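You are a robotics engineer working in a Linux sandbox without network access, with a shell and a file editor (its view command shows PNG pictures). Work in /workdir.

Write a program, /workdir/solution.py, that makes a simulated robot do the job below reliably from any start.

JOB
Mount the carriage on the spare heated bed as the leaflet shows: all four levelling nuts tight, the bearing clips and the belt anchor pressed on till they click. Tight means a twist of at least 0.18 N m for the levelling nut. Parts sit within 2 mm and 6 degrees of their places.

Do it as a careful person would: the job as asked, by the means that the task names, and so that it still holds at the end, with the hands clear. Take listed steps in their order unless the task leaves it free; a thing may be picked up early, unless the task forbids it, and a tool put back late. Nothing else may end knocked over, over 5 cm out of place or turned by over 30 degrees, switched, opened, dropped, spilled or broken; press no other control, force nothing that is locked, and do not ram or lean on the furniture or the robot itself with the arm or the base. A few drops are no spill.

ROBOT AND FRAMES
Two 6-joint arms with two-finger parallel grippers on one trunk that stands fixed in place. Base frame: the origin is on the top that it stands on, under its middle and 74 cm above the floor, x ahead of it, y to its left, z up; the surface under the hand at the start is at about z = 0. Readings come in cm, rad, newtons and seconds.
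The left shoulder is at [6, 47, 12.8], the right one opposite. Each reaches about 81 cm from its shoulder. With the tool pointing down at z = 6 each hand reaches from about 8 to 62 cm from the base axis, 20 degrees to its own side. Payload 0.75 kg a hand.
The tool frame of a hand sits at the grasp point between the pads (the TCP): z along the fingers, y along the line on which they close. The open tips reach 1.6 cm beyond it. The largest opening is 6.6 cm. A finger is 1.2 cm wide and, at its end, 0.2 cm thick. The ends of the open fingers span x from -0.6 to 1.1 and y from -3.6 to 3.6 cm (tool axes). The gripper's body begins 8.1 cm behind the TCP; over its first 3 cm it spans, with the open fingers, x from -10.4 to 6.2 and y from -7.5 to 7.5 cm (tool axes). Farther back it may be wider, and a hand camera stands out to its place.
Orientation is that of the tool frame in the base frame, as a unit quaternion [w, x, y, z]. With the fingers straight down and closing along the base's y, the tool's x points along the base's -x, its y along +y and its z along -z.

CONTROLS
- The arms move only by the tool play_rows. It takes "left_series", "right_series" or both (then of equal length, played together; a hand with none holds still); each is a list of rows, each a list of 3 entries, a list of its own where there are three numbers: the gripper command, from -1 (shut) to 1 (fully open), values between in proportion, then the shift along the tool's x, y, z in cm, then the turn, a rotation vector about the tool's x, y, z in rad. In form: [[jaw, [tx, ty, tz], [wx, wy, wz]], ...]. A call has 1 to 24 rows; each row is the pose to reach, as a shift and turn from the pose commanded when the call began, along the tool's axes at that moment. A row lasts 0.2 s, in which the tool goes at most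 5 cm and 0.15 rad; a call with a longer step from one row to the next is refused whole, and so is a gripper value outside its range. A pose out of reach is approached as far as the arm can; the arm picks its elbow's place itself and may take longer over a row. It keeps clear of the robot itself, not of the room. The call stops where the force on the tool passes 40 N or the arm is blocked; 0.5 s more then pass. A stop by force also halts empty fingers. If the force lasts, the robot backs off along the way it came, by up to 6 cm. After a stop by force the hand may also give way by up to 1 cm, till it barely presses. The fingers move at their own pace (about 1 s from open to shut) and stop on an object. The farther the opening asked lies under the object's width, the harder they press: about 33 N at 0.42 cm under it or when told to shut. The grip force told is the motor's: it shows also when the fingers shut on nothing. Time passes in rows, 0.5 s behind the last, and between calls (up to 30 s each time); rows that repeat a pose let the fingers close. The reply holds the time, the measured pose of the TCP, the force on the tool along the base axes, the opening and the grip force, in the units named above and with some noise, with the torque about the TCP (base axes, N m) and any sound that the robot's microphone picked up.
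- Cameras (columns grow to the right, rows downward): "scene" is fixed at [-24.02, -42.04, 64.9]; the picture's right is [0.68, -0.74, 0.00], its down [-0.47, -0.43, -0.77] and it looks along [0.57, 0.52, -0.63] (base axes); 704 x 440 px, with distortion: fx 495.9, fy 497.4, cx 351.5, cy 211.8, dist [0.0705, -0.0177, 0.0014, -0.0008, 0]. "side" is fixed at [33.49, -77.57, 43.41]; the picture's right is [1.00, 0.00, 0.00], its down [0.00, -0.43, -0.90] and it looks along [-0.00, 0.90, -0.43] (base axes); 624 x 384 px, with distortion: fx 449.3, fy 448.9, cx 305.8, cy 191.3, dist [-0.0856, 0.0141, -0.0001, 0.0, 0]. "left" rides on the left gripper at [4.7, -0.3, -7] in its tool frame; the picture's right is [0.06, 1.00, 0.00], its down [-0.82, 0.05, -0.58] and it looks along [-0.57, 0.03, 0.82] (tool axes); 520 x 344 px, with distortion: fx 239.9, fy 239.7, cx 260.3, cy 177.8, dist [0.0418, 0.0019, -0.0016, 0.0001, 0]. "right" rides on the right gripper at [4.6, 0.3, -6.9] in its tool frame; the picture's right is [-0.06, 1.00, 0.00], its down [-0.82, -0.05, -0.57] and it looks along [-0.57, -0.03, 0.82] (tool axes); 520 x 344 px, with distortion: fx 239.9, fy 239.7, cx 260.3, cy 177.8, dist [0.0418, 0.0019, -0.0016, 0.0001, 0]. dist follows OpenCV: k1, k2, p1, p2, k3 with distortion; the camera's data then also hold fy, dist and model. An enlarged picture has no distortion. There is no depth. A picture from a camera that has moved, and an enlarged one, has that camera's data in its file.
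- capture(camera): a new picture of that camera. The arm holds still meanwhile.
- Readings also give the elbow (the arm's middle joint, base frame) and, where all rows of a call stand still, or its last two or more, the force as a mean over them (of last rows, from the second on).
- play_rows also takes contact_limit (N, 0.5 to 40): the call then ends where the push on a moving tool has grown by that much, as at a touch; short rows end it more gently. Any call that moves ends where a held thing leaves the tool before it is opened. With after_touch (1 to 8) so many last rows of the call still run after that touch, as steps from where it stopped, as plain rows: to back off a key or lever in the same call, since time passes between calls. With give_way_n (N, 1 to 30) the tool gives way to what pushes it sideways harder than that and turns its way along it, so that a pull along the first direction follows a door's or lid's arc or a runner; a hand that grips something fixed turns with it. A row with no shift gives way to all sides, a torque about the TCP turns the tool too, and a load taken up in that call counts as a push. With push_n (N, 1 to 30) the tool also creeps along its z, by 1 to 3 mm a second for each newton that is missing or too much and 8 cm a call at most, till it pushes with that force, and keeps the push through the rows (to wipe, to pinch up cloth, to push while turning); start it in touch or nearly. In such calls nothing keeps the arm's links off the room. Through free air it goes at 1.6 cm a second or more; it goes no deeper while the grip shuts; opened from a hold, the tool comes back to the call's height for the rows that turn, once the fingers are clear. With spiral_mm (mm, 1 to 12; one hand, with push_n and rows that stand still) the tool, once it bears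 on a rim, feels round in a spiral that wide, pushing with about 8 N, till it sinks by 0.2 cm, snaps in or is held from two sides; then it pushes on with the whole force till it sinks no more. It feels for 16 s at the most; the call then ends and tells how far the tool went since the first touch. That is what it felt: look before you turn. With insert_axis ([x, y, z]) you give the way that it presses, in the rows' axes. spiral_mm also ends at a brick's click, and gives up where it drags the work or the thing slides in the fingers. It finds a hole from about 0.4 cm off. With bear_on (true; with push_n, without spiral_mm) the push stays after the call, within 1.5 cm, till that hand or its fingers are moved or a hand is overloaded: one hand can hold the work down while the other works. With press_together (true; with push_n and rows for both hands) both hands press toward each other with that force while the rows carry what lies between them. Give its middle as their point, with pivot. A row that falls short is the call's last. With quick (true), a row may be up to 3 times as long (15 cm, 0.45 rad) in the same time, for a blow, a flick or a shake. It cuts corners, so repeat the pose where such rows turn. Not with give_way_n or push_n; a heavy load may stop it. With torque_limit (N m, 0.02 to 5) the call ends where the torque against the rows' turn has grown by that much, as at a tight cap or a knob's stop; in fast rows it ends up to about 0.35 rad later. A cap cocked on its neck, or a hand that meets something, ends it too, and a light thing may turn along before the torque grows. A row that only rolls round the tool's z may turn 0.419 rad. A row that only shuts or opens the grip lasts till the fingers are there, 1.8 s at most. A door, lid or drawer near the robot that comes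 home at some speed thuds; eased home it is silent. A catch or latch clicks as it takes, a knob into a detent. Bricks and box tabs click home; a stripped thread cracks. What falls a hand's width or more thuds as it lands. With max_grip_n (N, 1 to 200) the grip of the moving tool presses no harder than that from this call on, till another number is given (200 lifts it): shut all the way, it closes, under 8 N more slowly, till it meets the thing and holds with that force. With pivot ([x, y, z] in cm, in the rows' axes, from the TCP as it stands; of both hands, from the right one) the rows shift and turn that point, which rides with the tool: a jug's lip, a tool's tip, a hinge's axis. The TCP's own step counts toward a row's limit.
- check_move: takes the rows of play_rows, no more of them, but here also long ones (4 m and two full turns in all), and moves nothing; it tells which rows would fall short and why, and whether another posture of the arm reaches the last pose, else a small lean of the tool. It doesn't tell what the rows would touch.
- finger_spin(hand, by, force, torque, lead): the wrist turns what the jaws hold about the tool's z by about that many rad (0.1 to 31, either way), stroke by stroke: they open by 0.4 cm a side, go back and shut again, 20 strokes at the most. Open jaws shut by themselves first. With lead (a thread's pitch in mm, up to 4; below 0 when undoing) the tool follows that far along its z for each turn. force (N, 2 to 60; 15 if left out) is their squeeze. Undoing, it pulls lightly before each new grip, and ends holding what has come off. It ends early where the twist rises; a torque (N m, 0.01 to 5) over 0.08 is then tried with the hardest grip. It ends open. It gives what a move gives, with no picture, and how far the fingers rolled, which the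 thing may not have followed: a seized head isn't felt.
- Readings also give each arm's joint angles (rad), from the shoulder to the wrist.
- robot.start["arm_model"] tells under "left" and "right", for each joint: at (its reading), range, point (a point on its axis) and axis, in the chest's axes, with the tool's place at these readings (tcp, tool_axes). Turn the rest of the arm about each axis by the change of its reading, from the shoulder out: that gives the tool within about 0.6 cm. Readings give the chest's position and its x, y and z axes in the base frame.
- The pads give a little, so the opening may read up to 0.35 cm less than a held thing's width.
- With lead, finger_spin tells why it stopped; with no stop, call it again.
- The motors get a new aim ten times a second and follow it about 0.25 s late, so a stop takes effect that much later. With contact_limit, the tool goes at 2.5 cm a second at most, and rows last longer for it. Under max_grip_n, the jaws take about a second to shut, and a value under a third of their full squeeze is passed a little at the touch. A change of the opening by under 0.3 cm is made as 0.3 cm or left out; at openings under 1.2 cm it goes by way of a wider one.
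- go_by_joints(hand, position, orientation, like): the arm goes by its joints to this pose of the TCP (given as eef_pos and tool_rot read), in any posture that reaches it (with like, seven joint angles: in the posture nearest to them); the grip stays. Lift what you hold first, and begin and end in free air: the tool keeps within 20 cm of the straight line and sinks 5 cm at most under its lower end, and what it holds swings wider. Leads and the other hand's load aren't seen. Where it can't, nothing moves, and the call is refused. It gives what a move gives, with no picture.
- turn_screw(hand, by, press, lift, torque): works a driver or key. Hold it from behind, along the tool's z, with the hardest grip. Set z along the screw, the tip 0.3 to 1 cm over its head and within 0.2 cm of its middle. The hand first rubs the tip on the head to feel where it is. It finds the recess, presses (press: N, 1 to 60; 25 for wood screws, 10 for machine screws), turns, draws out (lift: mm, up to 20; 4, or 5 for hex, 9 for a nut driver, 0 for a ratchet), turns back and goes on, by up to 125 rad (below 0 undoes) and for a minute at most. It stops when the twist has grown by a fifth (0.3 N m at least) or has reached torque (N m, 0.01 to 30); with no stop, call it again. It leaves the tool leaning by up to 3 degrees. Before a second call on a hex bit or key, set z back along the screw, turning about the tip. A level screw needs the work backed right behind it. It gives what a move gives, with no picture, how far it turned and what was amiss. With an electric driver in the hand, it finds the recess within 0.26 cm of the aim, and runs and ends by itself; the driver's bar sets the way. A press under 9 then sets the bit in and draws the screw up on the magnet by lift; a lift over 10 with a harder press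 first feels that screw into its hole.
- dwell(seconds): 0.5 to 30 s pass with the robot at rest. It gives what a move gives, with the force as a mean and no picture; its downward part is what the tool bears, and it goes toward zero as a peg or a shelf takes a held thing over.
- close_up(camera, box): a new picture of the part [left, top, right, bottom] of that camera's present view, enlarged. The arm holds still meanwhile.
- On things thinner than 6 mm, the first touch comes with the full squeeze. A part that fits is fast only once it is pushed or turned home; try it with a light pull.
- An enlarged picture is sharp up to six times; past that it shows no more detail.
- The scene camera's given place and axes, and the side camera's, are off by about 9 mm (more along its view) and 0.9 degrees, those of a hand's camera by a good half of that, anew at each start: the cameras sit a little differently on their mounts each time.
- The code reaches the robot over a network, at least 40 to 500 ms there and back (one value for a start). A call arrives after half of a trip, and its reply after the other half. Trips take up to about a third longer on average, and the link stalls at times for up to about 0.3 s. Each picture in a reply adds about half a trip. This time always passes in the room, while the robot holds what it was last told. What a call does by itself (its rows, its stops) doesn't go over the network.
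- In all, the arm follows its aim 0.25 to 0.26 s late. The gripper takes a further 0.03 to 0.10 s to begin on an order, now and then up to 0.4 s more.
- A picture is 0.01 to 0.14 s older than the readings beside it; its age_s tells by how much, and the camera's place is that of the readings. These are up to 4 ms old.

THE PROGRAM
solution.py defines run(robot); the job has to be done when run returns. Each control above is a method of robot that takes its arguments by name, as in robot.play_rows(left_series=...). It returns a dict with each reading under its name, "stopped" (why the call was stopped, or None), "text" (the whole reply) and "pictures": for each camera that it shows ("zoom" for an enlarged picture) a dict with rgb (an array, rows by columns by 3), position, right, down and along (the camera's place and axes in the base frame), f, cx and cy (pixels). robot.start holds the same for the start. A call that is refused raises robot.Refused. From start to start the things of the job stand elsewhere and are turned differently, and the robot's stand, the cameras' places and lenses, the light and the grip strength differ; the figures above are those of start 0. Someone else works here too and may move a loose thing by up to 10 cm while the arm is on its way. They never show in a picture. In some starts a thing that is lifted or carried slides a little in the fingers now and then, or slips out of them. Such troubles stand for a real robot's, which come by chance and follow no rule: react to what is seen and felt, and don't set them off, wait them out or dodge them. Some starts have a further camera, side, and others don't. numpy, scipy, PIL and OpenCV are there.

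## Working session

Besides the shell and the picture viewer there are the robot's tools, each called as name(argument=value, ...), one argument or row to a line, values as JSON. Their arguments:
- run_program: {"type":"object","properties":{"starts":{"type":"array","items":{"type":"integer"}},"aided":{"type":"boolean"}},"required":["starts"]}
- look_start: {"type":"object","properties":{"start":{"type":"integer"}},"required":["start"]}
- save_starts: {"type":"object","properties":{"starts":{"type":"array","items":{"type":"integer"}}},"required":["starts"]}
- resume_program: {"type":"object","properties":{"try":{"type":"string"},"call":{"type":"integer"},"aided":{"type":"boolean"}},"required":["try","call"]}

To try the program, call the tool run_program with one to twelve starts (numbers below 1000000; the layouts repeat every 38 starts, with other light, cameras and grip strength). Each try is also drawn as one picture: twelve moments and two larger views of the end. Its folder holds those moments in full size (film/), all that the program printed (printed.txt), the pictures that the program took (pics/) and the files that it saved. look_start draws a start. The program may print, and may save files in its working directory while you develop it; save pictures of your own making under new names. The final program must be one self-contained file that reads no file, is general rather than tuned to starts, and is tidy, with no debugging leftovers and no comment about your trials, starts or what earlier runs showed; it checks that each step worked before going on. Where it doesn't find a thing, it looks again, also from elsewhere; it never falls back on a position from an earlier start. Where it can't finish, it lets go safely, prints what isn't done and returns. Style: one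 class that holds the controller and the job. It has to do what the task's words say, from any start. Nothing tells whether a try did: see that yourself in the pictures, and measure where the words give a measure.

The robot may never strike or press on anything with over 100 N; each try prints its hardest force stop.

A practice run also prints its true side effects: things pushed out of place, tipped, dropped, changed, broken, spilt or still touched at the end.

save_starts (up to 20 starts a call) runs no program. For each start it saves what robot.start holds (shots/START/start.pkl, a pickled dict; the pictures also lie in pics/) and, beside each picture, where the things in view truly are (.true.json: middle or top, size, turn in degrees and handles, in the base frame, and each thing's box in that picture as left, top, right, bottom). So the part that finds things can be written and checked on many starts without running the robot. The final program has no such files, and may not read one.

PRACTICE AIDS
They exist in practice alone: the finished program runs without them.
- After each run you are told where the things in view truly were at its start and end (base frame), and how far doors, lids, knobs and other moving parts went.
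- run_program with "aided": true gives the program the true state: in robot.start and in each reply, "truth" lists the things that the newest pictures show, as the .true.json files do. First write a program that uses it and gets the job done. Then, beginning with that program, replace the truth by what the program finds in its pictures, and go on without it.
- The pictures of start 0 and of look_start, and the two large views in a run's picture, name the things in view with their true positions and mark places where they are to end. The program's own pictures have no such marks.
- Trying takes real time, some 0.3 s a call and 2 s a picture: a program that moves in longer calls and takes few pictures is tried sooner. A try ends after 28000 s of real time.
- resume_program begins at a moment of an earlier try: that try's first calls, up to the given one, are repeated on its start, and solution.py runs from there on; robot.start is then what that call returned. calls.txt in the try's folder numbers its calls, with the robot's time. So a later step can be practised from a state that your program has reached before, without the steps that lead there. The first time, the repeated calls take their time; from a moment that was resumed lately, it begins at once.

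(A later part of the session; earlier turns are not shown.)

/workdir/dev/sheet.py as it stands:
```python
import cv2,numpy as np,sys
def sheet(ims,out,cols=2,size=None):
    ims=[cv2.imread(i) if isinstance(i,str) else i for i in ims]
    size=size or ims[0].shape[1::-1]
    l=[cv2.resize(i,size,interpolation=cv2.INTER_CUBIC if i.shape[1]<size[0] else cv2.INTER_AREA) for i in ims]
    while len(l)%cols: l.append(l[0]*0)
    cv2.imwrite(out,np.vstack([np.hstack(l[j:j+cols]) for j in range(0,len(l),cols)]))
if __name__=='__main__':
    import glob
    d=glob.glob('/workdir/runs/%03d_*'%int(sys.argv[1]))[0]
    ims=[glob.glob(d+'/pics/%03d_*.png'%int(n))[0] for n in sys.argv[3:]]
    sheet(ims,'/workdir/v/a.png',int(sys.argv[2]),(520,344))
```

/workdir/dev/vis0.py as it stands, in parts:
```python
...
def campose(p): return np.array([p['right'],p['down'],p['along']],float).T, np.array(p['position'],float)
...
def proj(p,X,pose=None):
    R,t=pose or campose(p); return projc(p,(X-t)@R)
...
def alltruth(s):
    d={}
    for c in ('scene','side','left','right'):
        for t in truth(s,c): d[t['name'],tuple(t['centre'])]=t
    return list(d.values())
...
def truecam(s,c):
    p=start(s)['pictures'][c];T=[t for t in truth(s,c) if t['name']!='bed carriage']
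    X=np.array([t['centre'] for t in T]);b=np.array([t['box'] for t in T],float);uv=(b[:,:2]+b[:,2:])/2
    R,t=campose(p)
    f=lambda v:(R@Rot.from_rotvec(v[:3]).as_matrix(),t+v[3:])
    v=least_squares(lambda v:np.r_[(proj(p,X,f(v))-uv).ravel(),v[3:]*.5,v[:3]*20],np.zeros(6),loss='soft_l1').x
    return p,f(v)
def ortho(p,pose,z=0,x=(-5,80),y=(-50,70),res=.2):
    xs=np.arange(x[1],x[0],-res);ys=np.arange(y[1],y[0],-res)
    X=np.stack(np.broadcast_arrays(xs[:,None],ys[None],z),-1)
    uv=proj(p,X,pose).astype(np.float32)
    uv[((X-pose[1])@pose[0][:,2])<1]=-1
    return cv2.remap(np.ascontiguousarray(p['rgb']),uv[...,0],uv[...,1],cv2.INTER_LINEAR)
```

View /workdir/v/a.png

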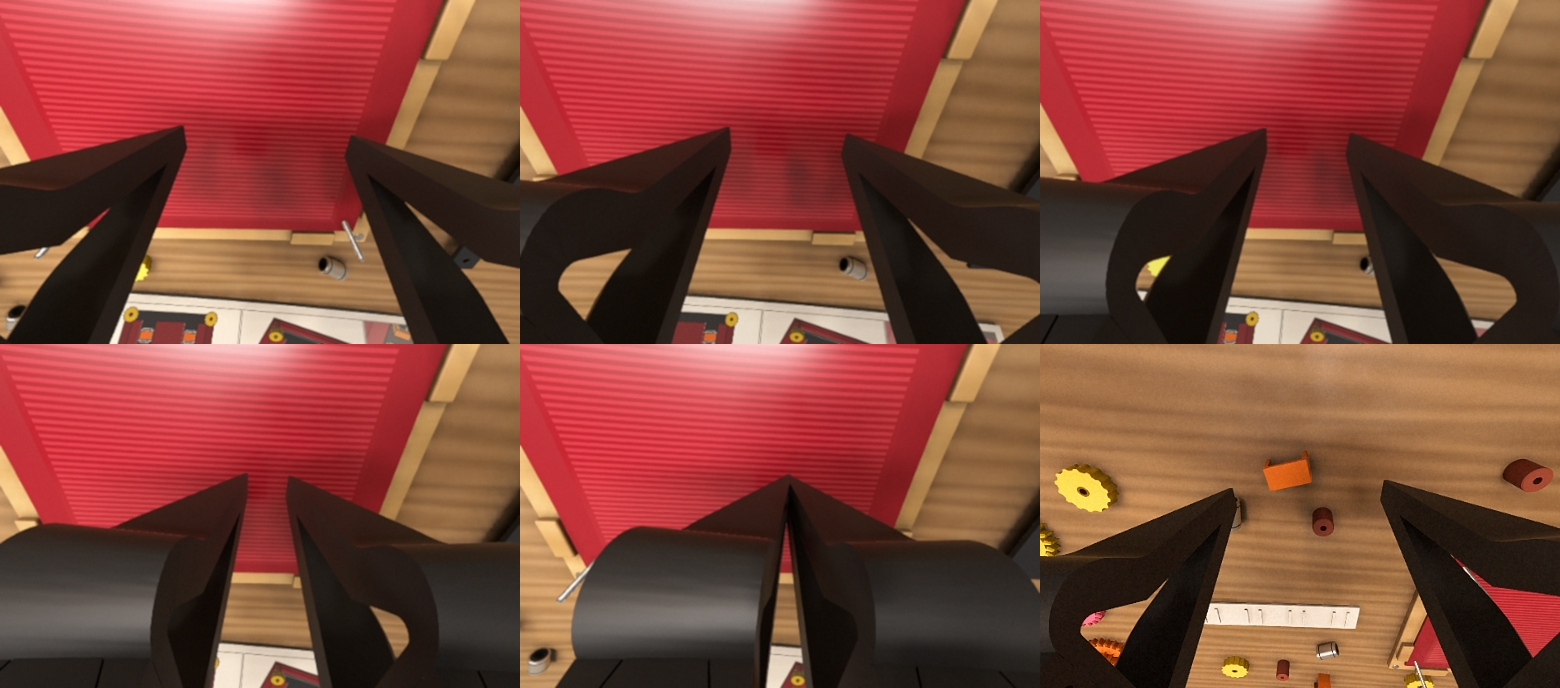

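```bash
cd /workdir; sed -i "s/if t\['name'\]!='bed carriage'\]/if t['name']!='bed carriage' and 'box' in t]/" dev/vis0.py
python3 - <<'E'
import sys; sys.path.insert(0,'/workdir/dev')
from vis0 import *
from sheet import sheet
out=[];beds={}
for s in range(38):
    ms=[]
    ims=[]
    for c in ('scene','side'):
        p,pose=truecam(s,c);o=ortho(p,pose,.8); ims.append(o)
        f=o.astype(float)+5
        ms.append((f[...,0]/f[...,1]>2.3)&(f[...,2]/f[...,1]>.9))
    m=(ms[0]|ms[1]).astype(np.uint8); m[:int((80-48)/.2)]=0; m=cv2.morphologyEx(m,cv2.MORPH_OPEN,np.ones((5,5)))
    cs,_=cv2.findContours(m,0,1);c=max(cs,key=cv2.contourArea);(u,v),(w,h),a=cv2.minAreaRect(c)
    if w<h: w,h,a=h,w,a-90
    a=-a; cx,cy=80-v*.2,70-u*.2
    R=Rot.from_euler('z',a,degrees=True).as_matrix()[:2,:2]
    st=np.array([[7.5,-10],[7.5,10],[-7.5,-10]])@R.T+[cx,cy]
    beds[s]=(cx,cy,a)
    print(s,'%.1f %.1f yaw %.1f size %.1f %.1f'%(cx,cy,a,w*.2,h*.2),'L',np.linalg.norm(st-[6,47],axis=1).round(1),'R',np.linalg.norm(st-[6,-47],axis=1).round(1)[0])
    out.append(ims[0][...,::-1])
pickle.dump(beds,open('dev/beds.pkl','wb'))
sheet(out[:12],'v/a.png',3,(500,354))
E
```

```text
0 34.9 8.4 yaw -0.0 size 21.6 16.6 L [60.7 46.3 53.1] R 58.2
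1 29.7 13.3 yaw 0.0 size 21.4 17.0 L [53.7 39.2 46.6] R 59.2
2 29.7 13.3 yaw -0.0 size 21.8 17.0 L [53.7 39.2 46.6] R 59.2
3 35.0 8.2 yaw -0.0 size 21.6 16.4 L [60.9 46.5 53.3] R 58.1
4 34.9 8.5 yaw -0.0 size 21.8 16.6 L [60.6 46.2 53. ] R 58.3
5 29.7 18.3 yaw -0.0 size 21.4 16.6 L [49.7 36.4 42. ] R 63.5
6 34.7 8.3 yaw -0.0 size 21.4 16.6 L [60.7 46.2 53.1] R 58.0
7 34.9 8.4 yaw -0.0 size 21.2 16.6 L [60.7 46.3 53.1] R 58.2
8 29.8 18.1 yaw 0.7 size 21.6 16.6 L [49.9 36.4 42.3] R 63.5
9 34.7 8.3 yaw 0.8 size 21.9 16.5 L [60.7 46.  53.3] R 58.2
10 34.7 8.3 yaw -0.0 size 21.4 16.6 L [60.7 46.2 53.1] R 58.0
11 30.0 13.2 yaw 0.9 size 21.7 17.0 L [53.9 39.3 46.9] R 59.5
12 29.8 18.4 yaw -0.0 size 21.2 16.4 L [49.7 36.4 41.9] R 63.6
13 34.7 8.3 yaw -0.0 size 21.4 16.6 L [60.7 46.2 53.1] R 58.0
14 34.9 8.4 yaw -0.0 size 21.6 16.6 L [60.7 46.3 53.1] R 58.2
15 34.8 8.3 yaw -0.0 size 22.2 16.4 L [60.7 46.3 53.2] R 58.0
16 34.7 8.4 yaw -0.0 size 21.6 16.6 L [60.6 46.1 53. ] R 58.1
17 29.8 13.3 yaw -0.0 size 21.4 16.8 L [53.8 39.3 46.6] R 59.2
18 34.7 8.1 yaw -0.0 size 21.4 16.6 L [60.8 46.3 53.3] R 57.8
19 34.6 8.5 yaw -0.0 size 21.4 16.4 L [60.5 46.  52.9] R 58.1
20 34.8 8.4 yaw -0.0 size 21.2 16.4 L [60.7 46.2 53.1] R 58.1
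21 34.7 18.5 yaw -0.0 size 21.4 17.0 L [52.8 40.7 44. ] R 66.3
22 35.1 8.5 yaw 0.0 size 21.4 16.2 L [60.8 46.4 53.1] R 58.4
23 35.0 8.2 yaw -0.0 size 21.6 16.4 L [60.9 46.5 53.3] R 58.1
24 34.9 8.3 yaw -0.0 size 21.8 16.6 L [60.8 46.4 53.2] R 58.1
25 35.2 8.4 yaw -0.0 size 21.2 16.4 L [60.9 46.5 53.2] R 58.4
26 34.6 8.4 yaw -0.0 size 21.6 16.8 L [60.5 46.1 53. ] R 58.0
27 34.8 8.2 yaw -0.0 size 21.6 16.8 L [60.8 46.3 53.2] R 58.0
28 29.7 13.2 yaw -0.0 size 21.2 16.6 L [53.8 39.2 46.7] R 59.1
29 35.0 17.9 yaw -0.0 size 21.0 16.0 L [53.5 41.2 44.6] R 65.9
30 29.9 18.4 yaw -0.0 size 21.6 16.6 L [49.8 36.5 41.9] R 63.7
31 34.8 8.4 yaw -0.0 size 21.6 16.8 L [60.7 46.2 53.1] R 58.1
32 34.7 8.3 yaw -0.0 size 21.4 16.2 L [60.7 46.2 53.1] R 58.0
33 34.6 8.6 yaw -0.0 size 22.0 16.8 L [60.4 45.9 52.8] R 58.2
34 34.9 8.2 yaw -0.0 size 21.2 15.8 L [60.9 46.4 53.3] R 58.0
35 34.7 8.3 yaw -0.0 size 21.8 17.0 L [60.7 46.2 53.1] R 58.0
36 35.0 8.3 yaw -0.0 size 21.4 16.4 L [60.9 46.4 53.2] R 58.2
37 34.8 8.4 yaw -0.0 size 21.6 16.8 L [60.7 46.2 53.1] R 58.1
```

View /workdir/v/a.png

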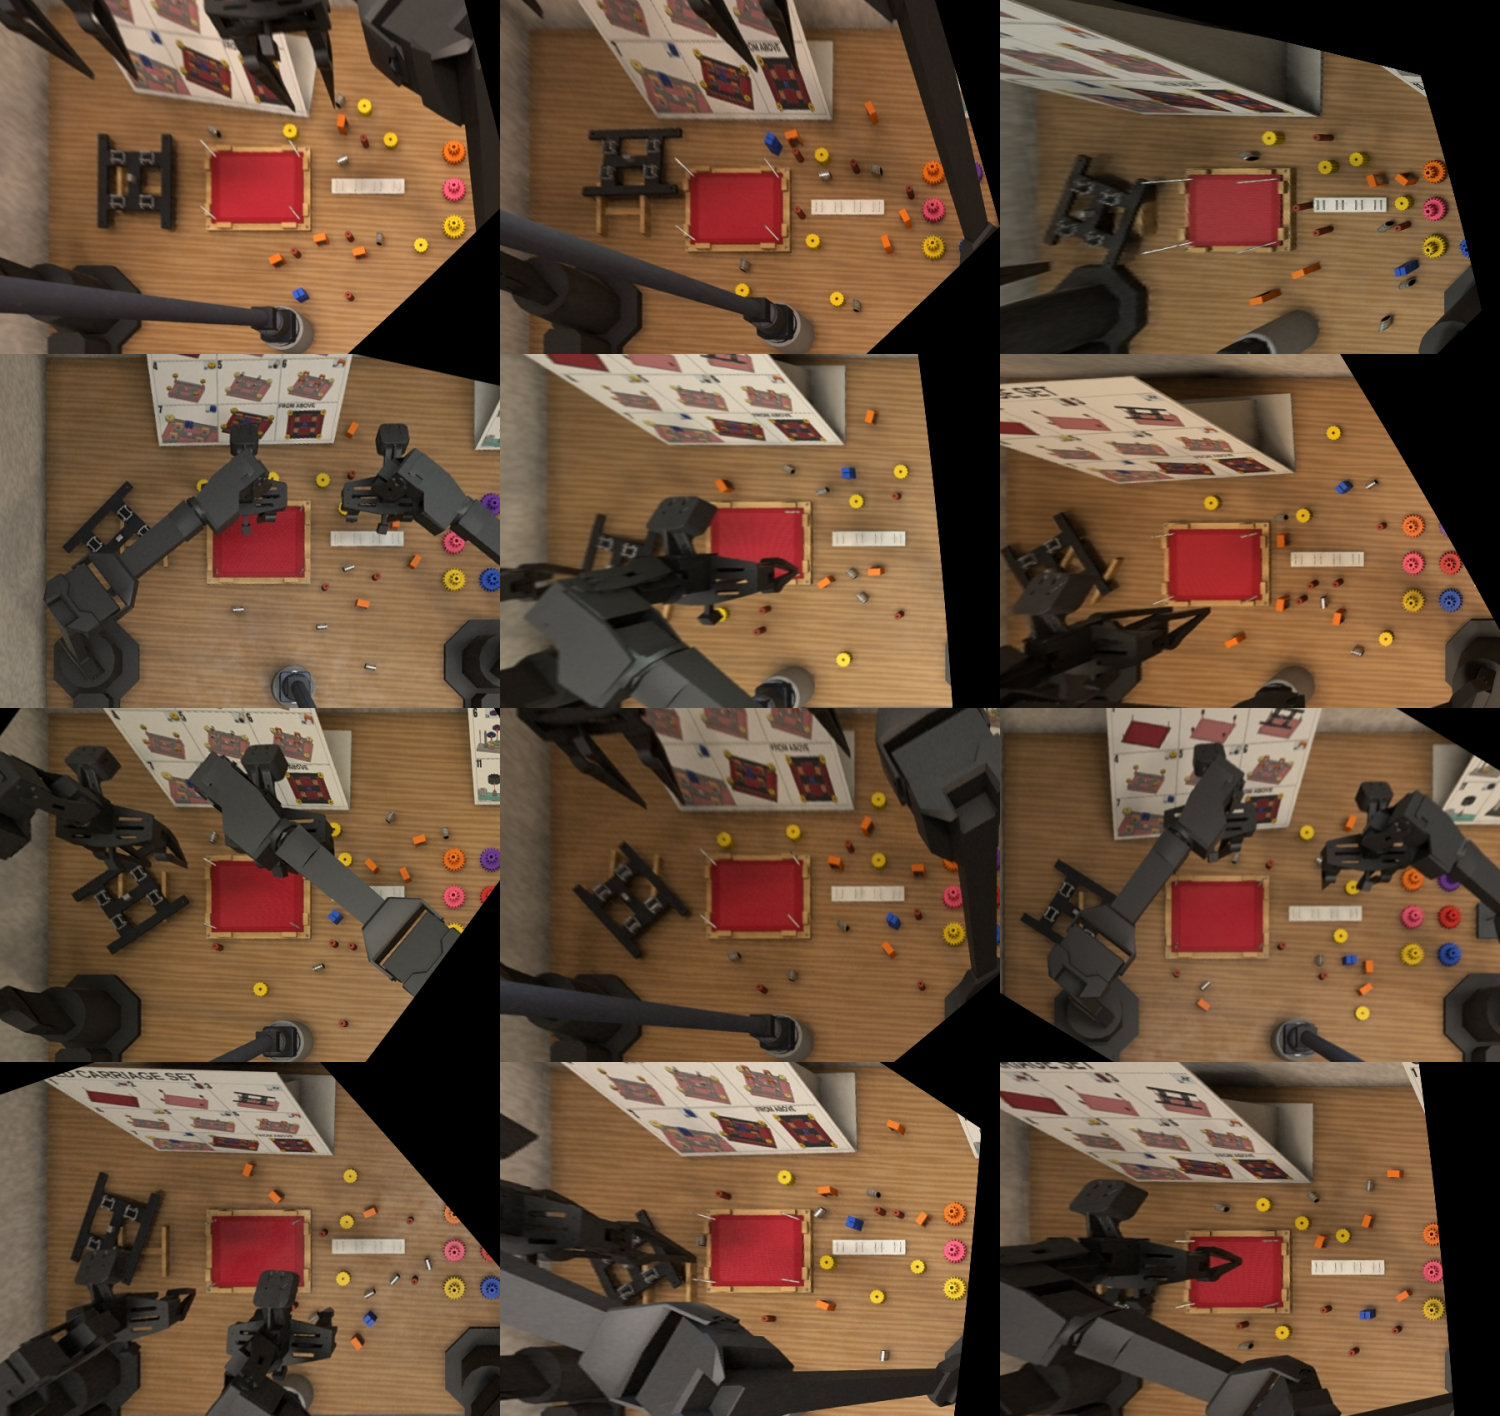

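```bash
cd /workdir; python3 - <<'E'
import sys; sys.path.insert(0,'/workdir/dev')
from vis0 import *
beds=pickle.load(open('dev/beds.pkl','rb'))
p,pose=truecam(3,'scene');o=ortho(p,pose,0,res=.1)[...,::-1].copy(); o=(o*.5+120).astype(np.uint8)
col={'silicone spacer':(0,0,160),'linear bearing':(60,60,60),'levelling nut':(0,200,200),'bearing clip':(0,110,255),'bed carriage':(200,0,0)}
for s in range(38):
    b=np.round((np.array(beds[s][:2])-[34.8,8.3])/5)*5
    for t in alltruth(s):
        c=np.array(t['centre'][:2]);d=c-b
        cv2.circle(o,(int((70-d[1])*10),int((80-d[0])*10)),5,col[t['name']],-1)
        r=min(np.linalg.norm(c-[6,47]),np.linalg.norm(c-[6,-47]))
        if r>60.5 or t['tilt']>10 or np.linalg.norm(c)<10 or r<20 or d[0]>57 and d[1]>-14: print(s,t['name'],t['centre'],t['yaw'],t['tilt'],'rel',d,'reach %.1f'%r)
cv2.imwrite('v/a.png',o)
E
```

```text
0 linear bearing [55.9, -11.7, 0.7] 67.0 0 rel [ 55.9 -11.7] reach 61.1
0 levelling nut [48.4, 0.2, 0.5] -101.0 0 rel [48.4  0.2] reach 63.2
1 bearing clip [46.4, -0.8, 1.0] -75.0 0 rel [51.4 -5.8] reach 61.4
3 levelling nut [49.9, 4.7, 0.5] 66.0 0 rel [49.9  4.7] reach 61.0
3 bearing clip [61.5, -14.3, 1.0] -30.0 0 rel [ 61.5 -14.3] reach 64.4
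4 linear bearing [52.5, 0.8, 0.7] -25.0 0 rel [52.5  0.8] reach 65.5
4 bearing clip [64.9, -19.3, 1.0] 165.0 0 rel [ 64.9 -19.3] reach 65.1
5 levelling nut [61.2, -10.2, 0.5] -121.0 0 rel [ 66.2 -20.2] reach 66.3
6 bearing clip [48.5, 2.0, 1.0] 114.0 0 rel [48.5  2. ] reach 61.9
7 silicone spacer [13.3, -31.2, 0.9] -85.0 0 rel [ 13.3 -31.2] reach 17.4
7 levelling nut [50.1, -0.6, 0.5] 71.0 0 rel [50.1 -0.6] reach 64.0
8 levelling nut [50.0, -3.5, 0.5] 104.0 0 rel [ 55.  -13.5] reach 61.9
9 bearing clip [54.4, 10.0, 1.0] 160.0 0 rel [54.4 10. ] reach 60.9
10 levelling nut [52.3, 1.4, 0.5] 78.0 0 rel [52.3  1.4] reach 65.0
10 bearing clip [64.2, -25.3, 1.0] 69.0 0 rel [ 64.2 -25.3] reach 62.1
12 bearing clip [4.5, -8.6, 1.0] 93.0 0 rel [  9.5 -18.6] reach 38.4
12 bearing clip [53.1, -3.7, 1.0] -165.0 0 rel [ 58.1 -13.7] reach 64.0
13 silicone spacer [51.8, 3.1, 0.9] 178.0 0 rel [51.8  3.1] reach 63.4
13 linear bearing [46.7, -2.1, 0.7] 106.0 0 rel [46.7 -2.1] reach 60.6
13 bearing clip [53.0, -3.8, 1.0] 162.0 0 rel [53.  -3.8] reach 63.8
14 silicone spacer [49.9, 2.7, 0.9] 10.0 0 rel [49.9  2.7] reach 62.4
14 linear bearing [38.7, -24.4, 1.0] -112.0 45 rel [ 38.7 -24.4] reach 39.7
15 linear bearing [59.0, -17.2, 0.7] 50.0 0 rel [ 59.  -17.2] reach 60.8
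15 levelling nut [51.9, -0.1, 0.5] -65.0 0 rel [51.9 -0.1] reach 65.6
17 silicone spacer [49.4, -0.9, 0.9] -156.0 0 rel [54.4 -5.9] reach 63.3
17 bearing clip [59.0, -12.9, 1.0] 35.0 0 rel [ 64.  -17.9] reach 63.0
18 linear bearing [59.7, -13.0, 0.7] -78.0 0 rel [ 59.7 -13. ] reach 63.6
18 levelling nut [52.0, 1.4, 0.5] -24.0 0 rel [52.   1.4] reach 64.8
19 linear bearing [53.3, -8.0, 0.7] -134.0 0 rel [53.3 -8. ] reach 61.3
19 levelling nut [50.7, 0.4, 0.5] -38.0 0 rel [50.7  0.4] reach 64.6
20 levelling nut [51.0, 4.7, 0.5] 8.0 0 rel [51.   4.7] reach 61.8
21 linear bearing [5.7, 5.5, 0.7] -142.0 0 rel [ 5.7 -4.5] reach 41.5
21 levelling nut [52.6, 1.6, 0.5] 132.0 0 rel [52.6 -8.4] reach 65.1
21 bearing clip [61.3, -14.1, 1.0] -154.0 0 rel [ 61.3 -24.1] reach 64.3
21 bearing clip [47.3, -2.5, 1.0] 93.0 0 rel [ 47.3 -12.5] reach 60.7
22 linear bearing [50.7, 0.9, 0.7] 152.0 0 rel [50.7  0.9] reach 64.2
22 bearing clip [67.1, -16.9, 1.0] 178.0 0 rel [ 67.1 -16.9] reach 68.1
23 silicone spacer [55.0, -0.1, 0.9] 11.0 0 rel [55.  -0.1] reach 67.8
24 silicone spacer [20.0, -36.7, 0.9] 151.0 0 rel [ 20.  -36.7] reach 17.4
24 levelling nut [62.7, -25.8, 0.5] -1.0 0 rel [ 62.7 -25.8] reach 60.5
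24 bearing clip [49.5, 2.3, 1.0] 8.0 0 rel [49.5  2.3] reach 62.4
25 bearing clip [53.5, 3.4, 1.0] 31.0 0 rel [53.5  3.4] reach 64.5
26 linear bearing [54.3, 7.4, 0.7] 70.0 0 rel [54.3  7.4] reach 62.5
26 levelling nut [56.9, -11.7, 0.5] 16.0 0 rel [ 56.9 -11.7] reach 61.9
26 bearing clip [52.4, -4.2, 1.0] -30.0 0 rel [52.4 -4.2] reach 63.1
27 levelling nut [55.6, -11.5, 0.5] 127.0 0 rel [ 55.6 -11.5] reach 61.0
28 linear bearing [48.1, 3.5, 0.7] -91.0 0 rel [53.1 -1.5] reach 60.5
28 silicone spacer [6.4, 5.6, 0.9] -139.0 0 rel [11.4  0.6] reach 41.4
29 silicone spacer [51.8, -1.5, 0.9] -125.0 0 rel [ 51.8 -11.5] reach 64.6
29 linear bearing [8.4, 0.8, 0.7] -75.0 0 rel [ 8.4 -9.2] reach 46.3
29 levelling nut [50.5, 4.8, 0.5] -114.0 0 rel [50.5 -5.2] reach 61.3
29 bearing clip [62.4, -10.6, 1.0] 48.0 0 rel [ 62.4 -20.6] reach 67.1
30 linear bearing [57.2, -5.2, 0.7] 19.0 0 rel [ 62.2 -15.2] reach 66.1
30 linear bearing [4.1, -8.9, 0.7] 144.0 0 rel [  9.1 -18.9] reach 38.1
32 silicone spacer [51.3, -2.1, 0.9] -71.0 0 rel [51.3 -2.1] reach 63.8
32 bearing clip [9.1, -1.0, 1.0] -74.0 0 rel [ 9.1 -1. ] reach 46.1
33 linear bearing [11.8, -29.0, 0.7] 137.0 0 rel [ 11.8 -29. ] reach 18.9
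33 levelling nut [50.9, -5.3, 0.5] 9.0 0 rel [50.9 -5.3] reach 61.3
33 levelling nut [51.4, 2.1, 0.5] -32.0 0 rel [51.4  2.1] reach 63.9
34 levelling nut [50.0, 4.8, 0.5] -48.0 0 rel [50.   4.8] reach 61.0
34 levelling nut [50.0, -4.4, 0.5] 175.0 0 rel [50.  -4.4] reach 61.2
35 linear bearing [61.3, -13.8, 0.7] 108.0 0 rel [ 61.3 -13.8] reach 64.5
36 levelling nut [51.5, 4.3, 0.5] -136.0 0 rel [51.5  4.3] reach 62.4
36 bearing clip [48.1, -3.2, 1.0] 24.0 0 rel [48.1 -3.2] reach 60.8
37 linear bearing [47.8, 1.1, 0.7] -111.0 0 rel [47.8  1.1] reach 62.1
```

View /workdir/v/a.png

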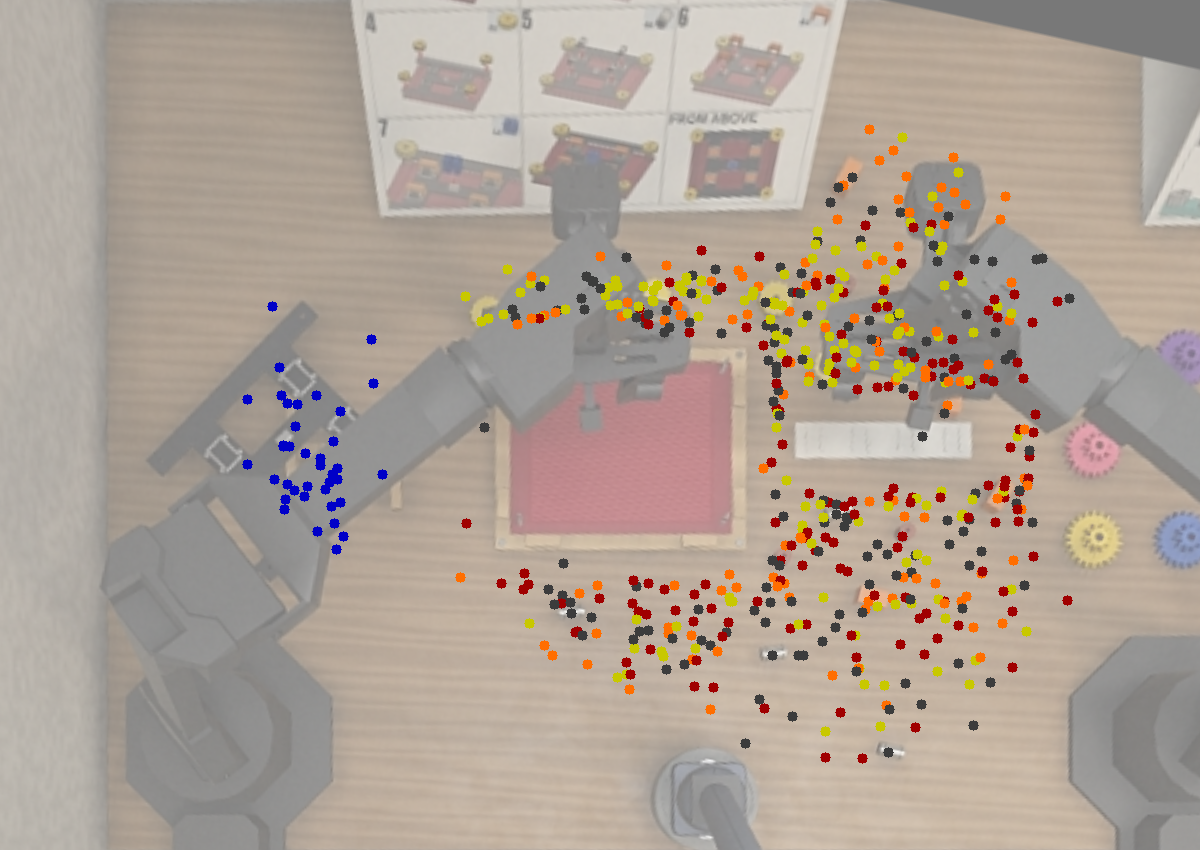

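```bash
cd /workdir; python3 - <<'E'
import sys; sys.path.insert(0,'/workdir/dev')
from vis0 import *
im=cv2.imread('runs/004_start0/pics/013_left.png'); im2=cv2.imread('runs/004_start0/pics/010_left.png')
def crop(im,x,y,w,h,k):
    c=cv2.resize(im[y:y+h,x:x+w],None,fx=k,fy=k,interpolation=cv2.INTER_CUBIC)
    c=(255*(c/255.)**.7).astype(np.uint8)
    for i in range(0,w,20): cv2.putText(c,str(x+i),(int((i+.5)*k),10),0,.35,(255,255,255)); cv2.line(c,(int((i+.5)*k),0),(int((i+.5)*k),14),(255,255,255))
    for i in range(0,h,20): cv2.putText(c,str(y+i),(2,int((i+.5)*k)),0,.35,(255,255,255)); cv2.line(c,(0,int((i+.5)*k)),(14,int((i+.5)*k)),(255,255,255))
    return c
cv2.imwrite('v/a.png',np.hstack([crop(im,150,30,220,280,3),crop(im2,90,30,280,280,3)]))
E
```

```text
(no output)
```

View /workdir/v/a.png

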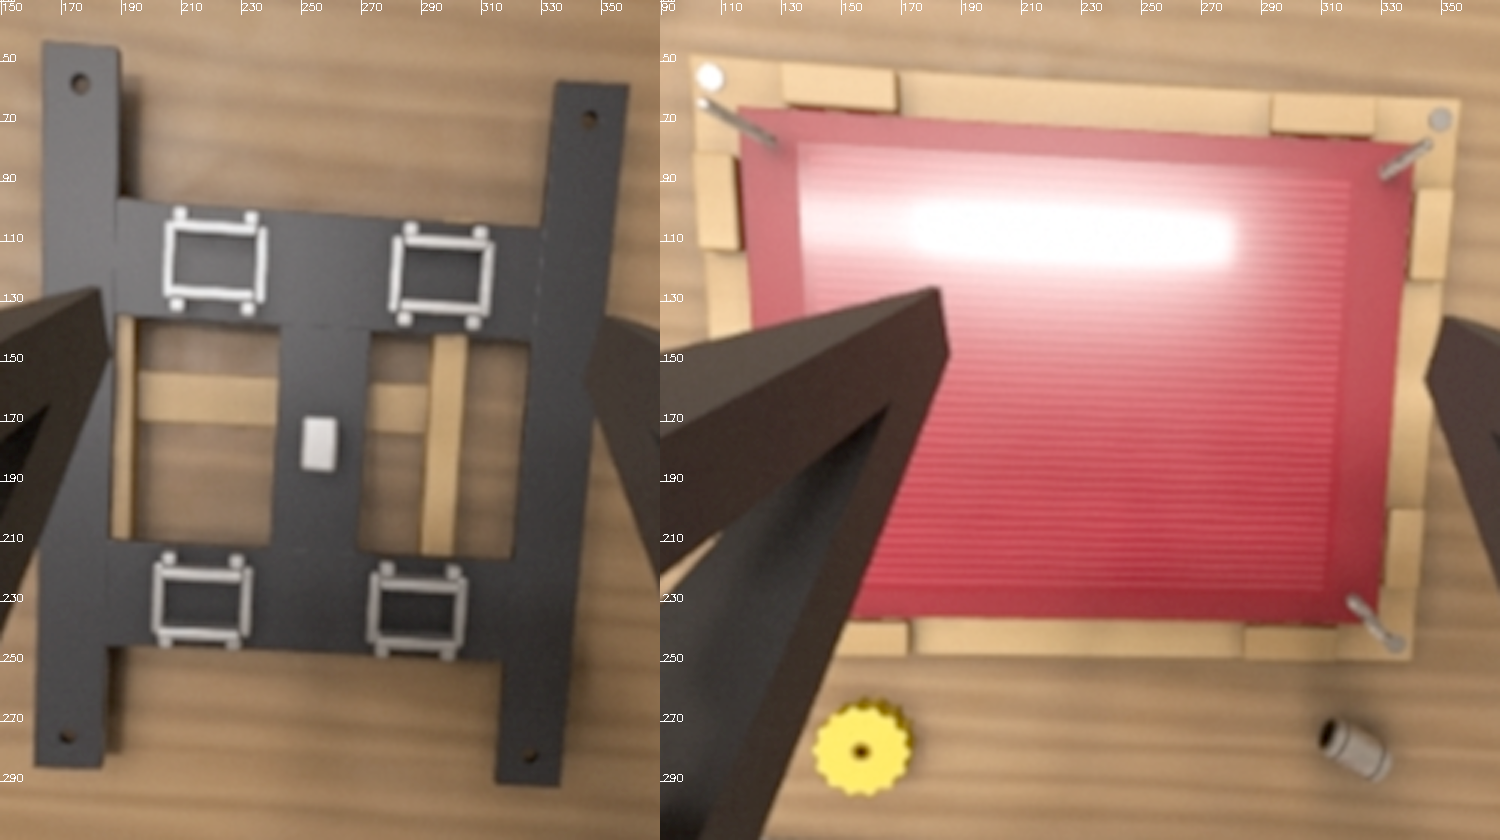

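```bash
cd /workdir; python3 - <<'E'
import sys; sys.path.insert(0,'/workdir/dev')
from vis0 import *
L=pickle.load(open('runs/004_start0/log.pkl','rb'))
pics=[list(r['pictures'].values())[0] for n,k,r in L if n in('capture','close_up')]
def K(p): return np.array([[p['f'],0,p['cx']],[0,p.get('fy',p['f']),p['cy']],[0,0,1]])
def pnp(p,X,uv):
    _,r,t=cv2.solvePnP(np.array(X,float),np.array(uv,float),K(p),p.get('dist'),flags=cv2.SOLVEPNP_IPPE); r,t=cv2.solvePnPRefineLM(np.array(X,float),np.array(uv,float),K(p),p.get('dist'),r,t)
    R=cv2.Rodrigues(r)[0].T; return R,-R@t.ravel()
def back(p,pose,uv,z):
    n=cv2.undistortPoints(np.array(uv,float)[:,None],K(p),p.get('dist'))[:,0];d=np.c_[n,np.ones(len(n))]@pose[0].T
    return pose[1]+d*((z-pose[1][2])/d[:,2])[:,None]
p=pics[6];c=lambda l:np.array(l)/3+[150-.33,30-.33]
pose=pnp(p,[[-11.1,-8.6,0],[-11.1,8.6,0],[11.1,8.6,0],[11.1,-8.6,0]],c([(43,42),(629,85),(560,787),(35,766)]))
print(pose,campose(p)); print(np.degrees(Rot.from_matrix(campose(p)[0].T@pose[0]).as_rotvec()))
print(back(p,pose,c([(80,83),(589,118),(530,755),(68,736),(118,197),(115,313),(281,326),(370,330),(270,547),(514,559),(501,661),(120,46)]),0))
print(back(p,pose,c([(305,418),(337,418),(335,469),(302,468)]),.9))
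print(back(p,pose,c([(171,225),(262,232),(258,298),(167,292),(180,213),(251,218),(177,303),(248,308),(215,228),(212,294),(168,258),(261,262)]),.5))
p=pics[4];c=lambda l:(np.array(l)-[660,0])/3+[90-.33,30-.33]
pose=pnp(p,[[-7.5,-10,0],[-7.5,10,0],[7.5,10,0],[-7.5,0,0]],c([(773,139),(1385,175),(1352,601),(1087,157)]))
print(pose,campose(p))
print(back(p,pose,c([(738,104),(1416,144),(1376,624),(783,64),(897,70),(896,109),(1275,92),(1373,134),(1418,190),(1446,279)]),0))
print(back(p,pose,c([(690,54),(1461,99),(1412,660),(710,76),(1440,119)]),-.3))
for z in (3,3.5,4): print(back(p,pose,c([(704,104),(1426,145),(1397,645)]),z))
E
```

```text
(array([[-0.057,  0.993,  0.107],
       [ 0.998,  0.054,  0.032],
       [ 0.026,  0.109, -0.994]]), array([-2.329, -0.317, 22.563])) (array([[-0.052,  0.989,  0.138],
       [ 0.998,  0.047,  0.044],
       [ 0.037,  0.14 , -0.989]]), array([33.06, 36.52, 23.4 ]))
[ 1.819 -0.61  -0.374]
[[-10.09   -7.554   0.   ]
 [-10.114   7.511   0.   ]
 [ 10.062   7.527   0.   ]
 [ 10.049  -7.575   0.   ]
 [ -6.981  -6.418   0.   ]
 [ -3.566  -6.446   0.   ]
 [ -3.488  -1.381   0.   ]
 [ -3.528   1.375   0.   ]
 [  3.504  -1.386   0.   ]
 [  3.493   6.473   0.   ]
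 [  6.912   6.324   0.   ]
 [-11.186  -6.418   0.   ]]
[[-0.752 -0.484  0.9  ]
 [-0.806  0.479  0.9  ]
 [ 0.75   0.509  0.9  ]
 [ 0.773 -0.494  0.9  ]]
[[-6.194 -4.73   0.5  ]
 [-6.172 -2.052  0.5  ]
 [-4.248 -2.086  0.5  ]
 [-4.253 -4.794  0.5  ]
 [-6.553 -4.477  0.5  ]
 [-6.551 -2.393  0.5  ]
 [-3.95  -4.489  0.5  ]
 [-3.935 -2.372  0.5  ]
 [-6.196 -3.44   0.5  ]
 [-4.28  -3.46   0.5  ]
 [-5.243 -4.792  0.5  ]
 [-5.305 -2.043  0.5  ]]Traceback (most recent call last):
  File "<stdin>", line 19, in <module>
  File "<stdin>", line 7, in pnp
cv2.error: OpenCV(4.12.0) /io/opencv/modules/calib3d/src/solvepnp.cpp:729: error: (-215:Assertion failed) !_rvec.empty() && !_tvec.empty() in function 'solvePnPRefine'
```

```bash
cd /workdir; cat >> dev/vis0.py <<'E'
def K(p): return np.array([[p['f'],0,p['cx']],[0,p.get('fy',p['f']),p['cy']],[0,0,1]])
def back(p,pose,uv,z):
    n=cv2.undistortPoints(np.array(uv,float)[:,None],K(p),p.get('dist'))[:,0];d=np.c_[n,np.ones(len(n))]@pose[0].T
    return pose[1]+d*((z-pose[1][2])/d[:,2])[:,None]
def runlog(n): return pickle.load(open(glob.glob('/workdir/runs/%03d_*/log.pkl'%n)[0],'rb'))
def runpics(n): return [list(r['pictures'].values())[0] for n,k,r in runlog(n) if n in('capture','close_up')]
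E
python3 - <<'E'
import sys; sys.path.insert(0,'/workdir/dev')
from vis0 import *
pics=runpics(4)
p=pics[4];c=lambda l:(np.array(l)-[660,0])/3+[90-.33,30-.33]
R,t=campose(p)
uv=c([(773,139),(1385,175),(1352,601),(704,104),(1426,145),(1397,645)])
S=np.array([[-7.5,-10,0],[-7.5,10,0],[7.5,10,0]])
def f(v): return R@Rot.from_rotvec(v[:3]).as_matrix(),t-[34.8,8.3,.8]+v[3:6]
r=least_squares(lambda v:(proj(p,np.r_[S,S+[0,0,v[6]]],f(v))-uv).ravel(),np.r_[np.zeros(6),3.5]);print(r.x,r.fun,np.degrees(r.x[:3]))
pose=f(r.x)
print(back(p,pose,c([(738,104),(1416,144),(1376,624),(783,64),(897,70),(896,109),(1275,92),(1373,134),(1418,190),(1446,279)]),0))
print(back(p,pose,c([(690,54),(1461,99),(1412,660),(710,76),(1440,119)]),-.3))
E
```

```text
[0.049 0.02  0.021 1.076 0.088 0.226 3.672] [-0.259  1.373 -0.209  0.453  1.169  0.476 -0.12  -0.743  1.129 -0.254 -1.642 -1.006] [2.809 1.147 1.193]
[[ -8.598 -10.96   -0.   ]
 [ -8.575  11.      0.   ]
 [  8.31   10.815   0.   ]
 [ -9.878  -9.552   0.   ]
 [ -9.958  -6.093   0.   ]
 [ -8.79   -6.157   0.   ]
 [-10.003   6.12    0.   ]
 [ -8.836   9.509   0.   ]
 [ -7.1    11.196   0.   ]
 [ -4.183  12.428   0.   ]]
[[-10.05  -12.435  -0.3  ]
 [-10.152  12.527  -0.3  ]
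 [  9.797  12.377  -0.3  ]
 [ -9.454 -11.891  -0.3  ]
 [ -9.493  11.867  -0.3  ]]
```

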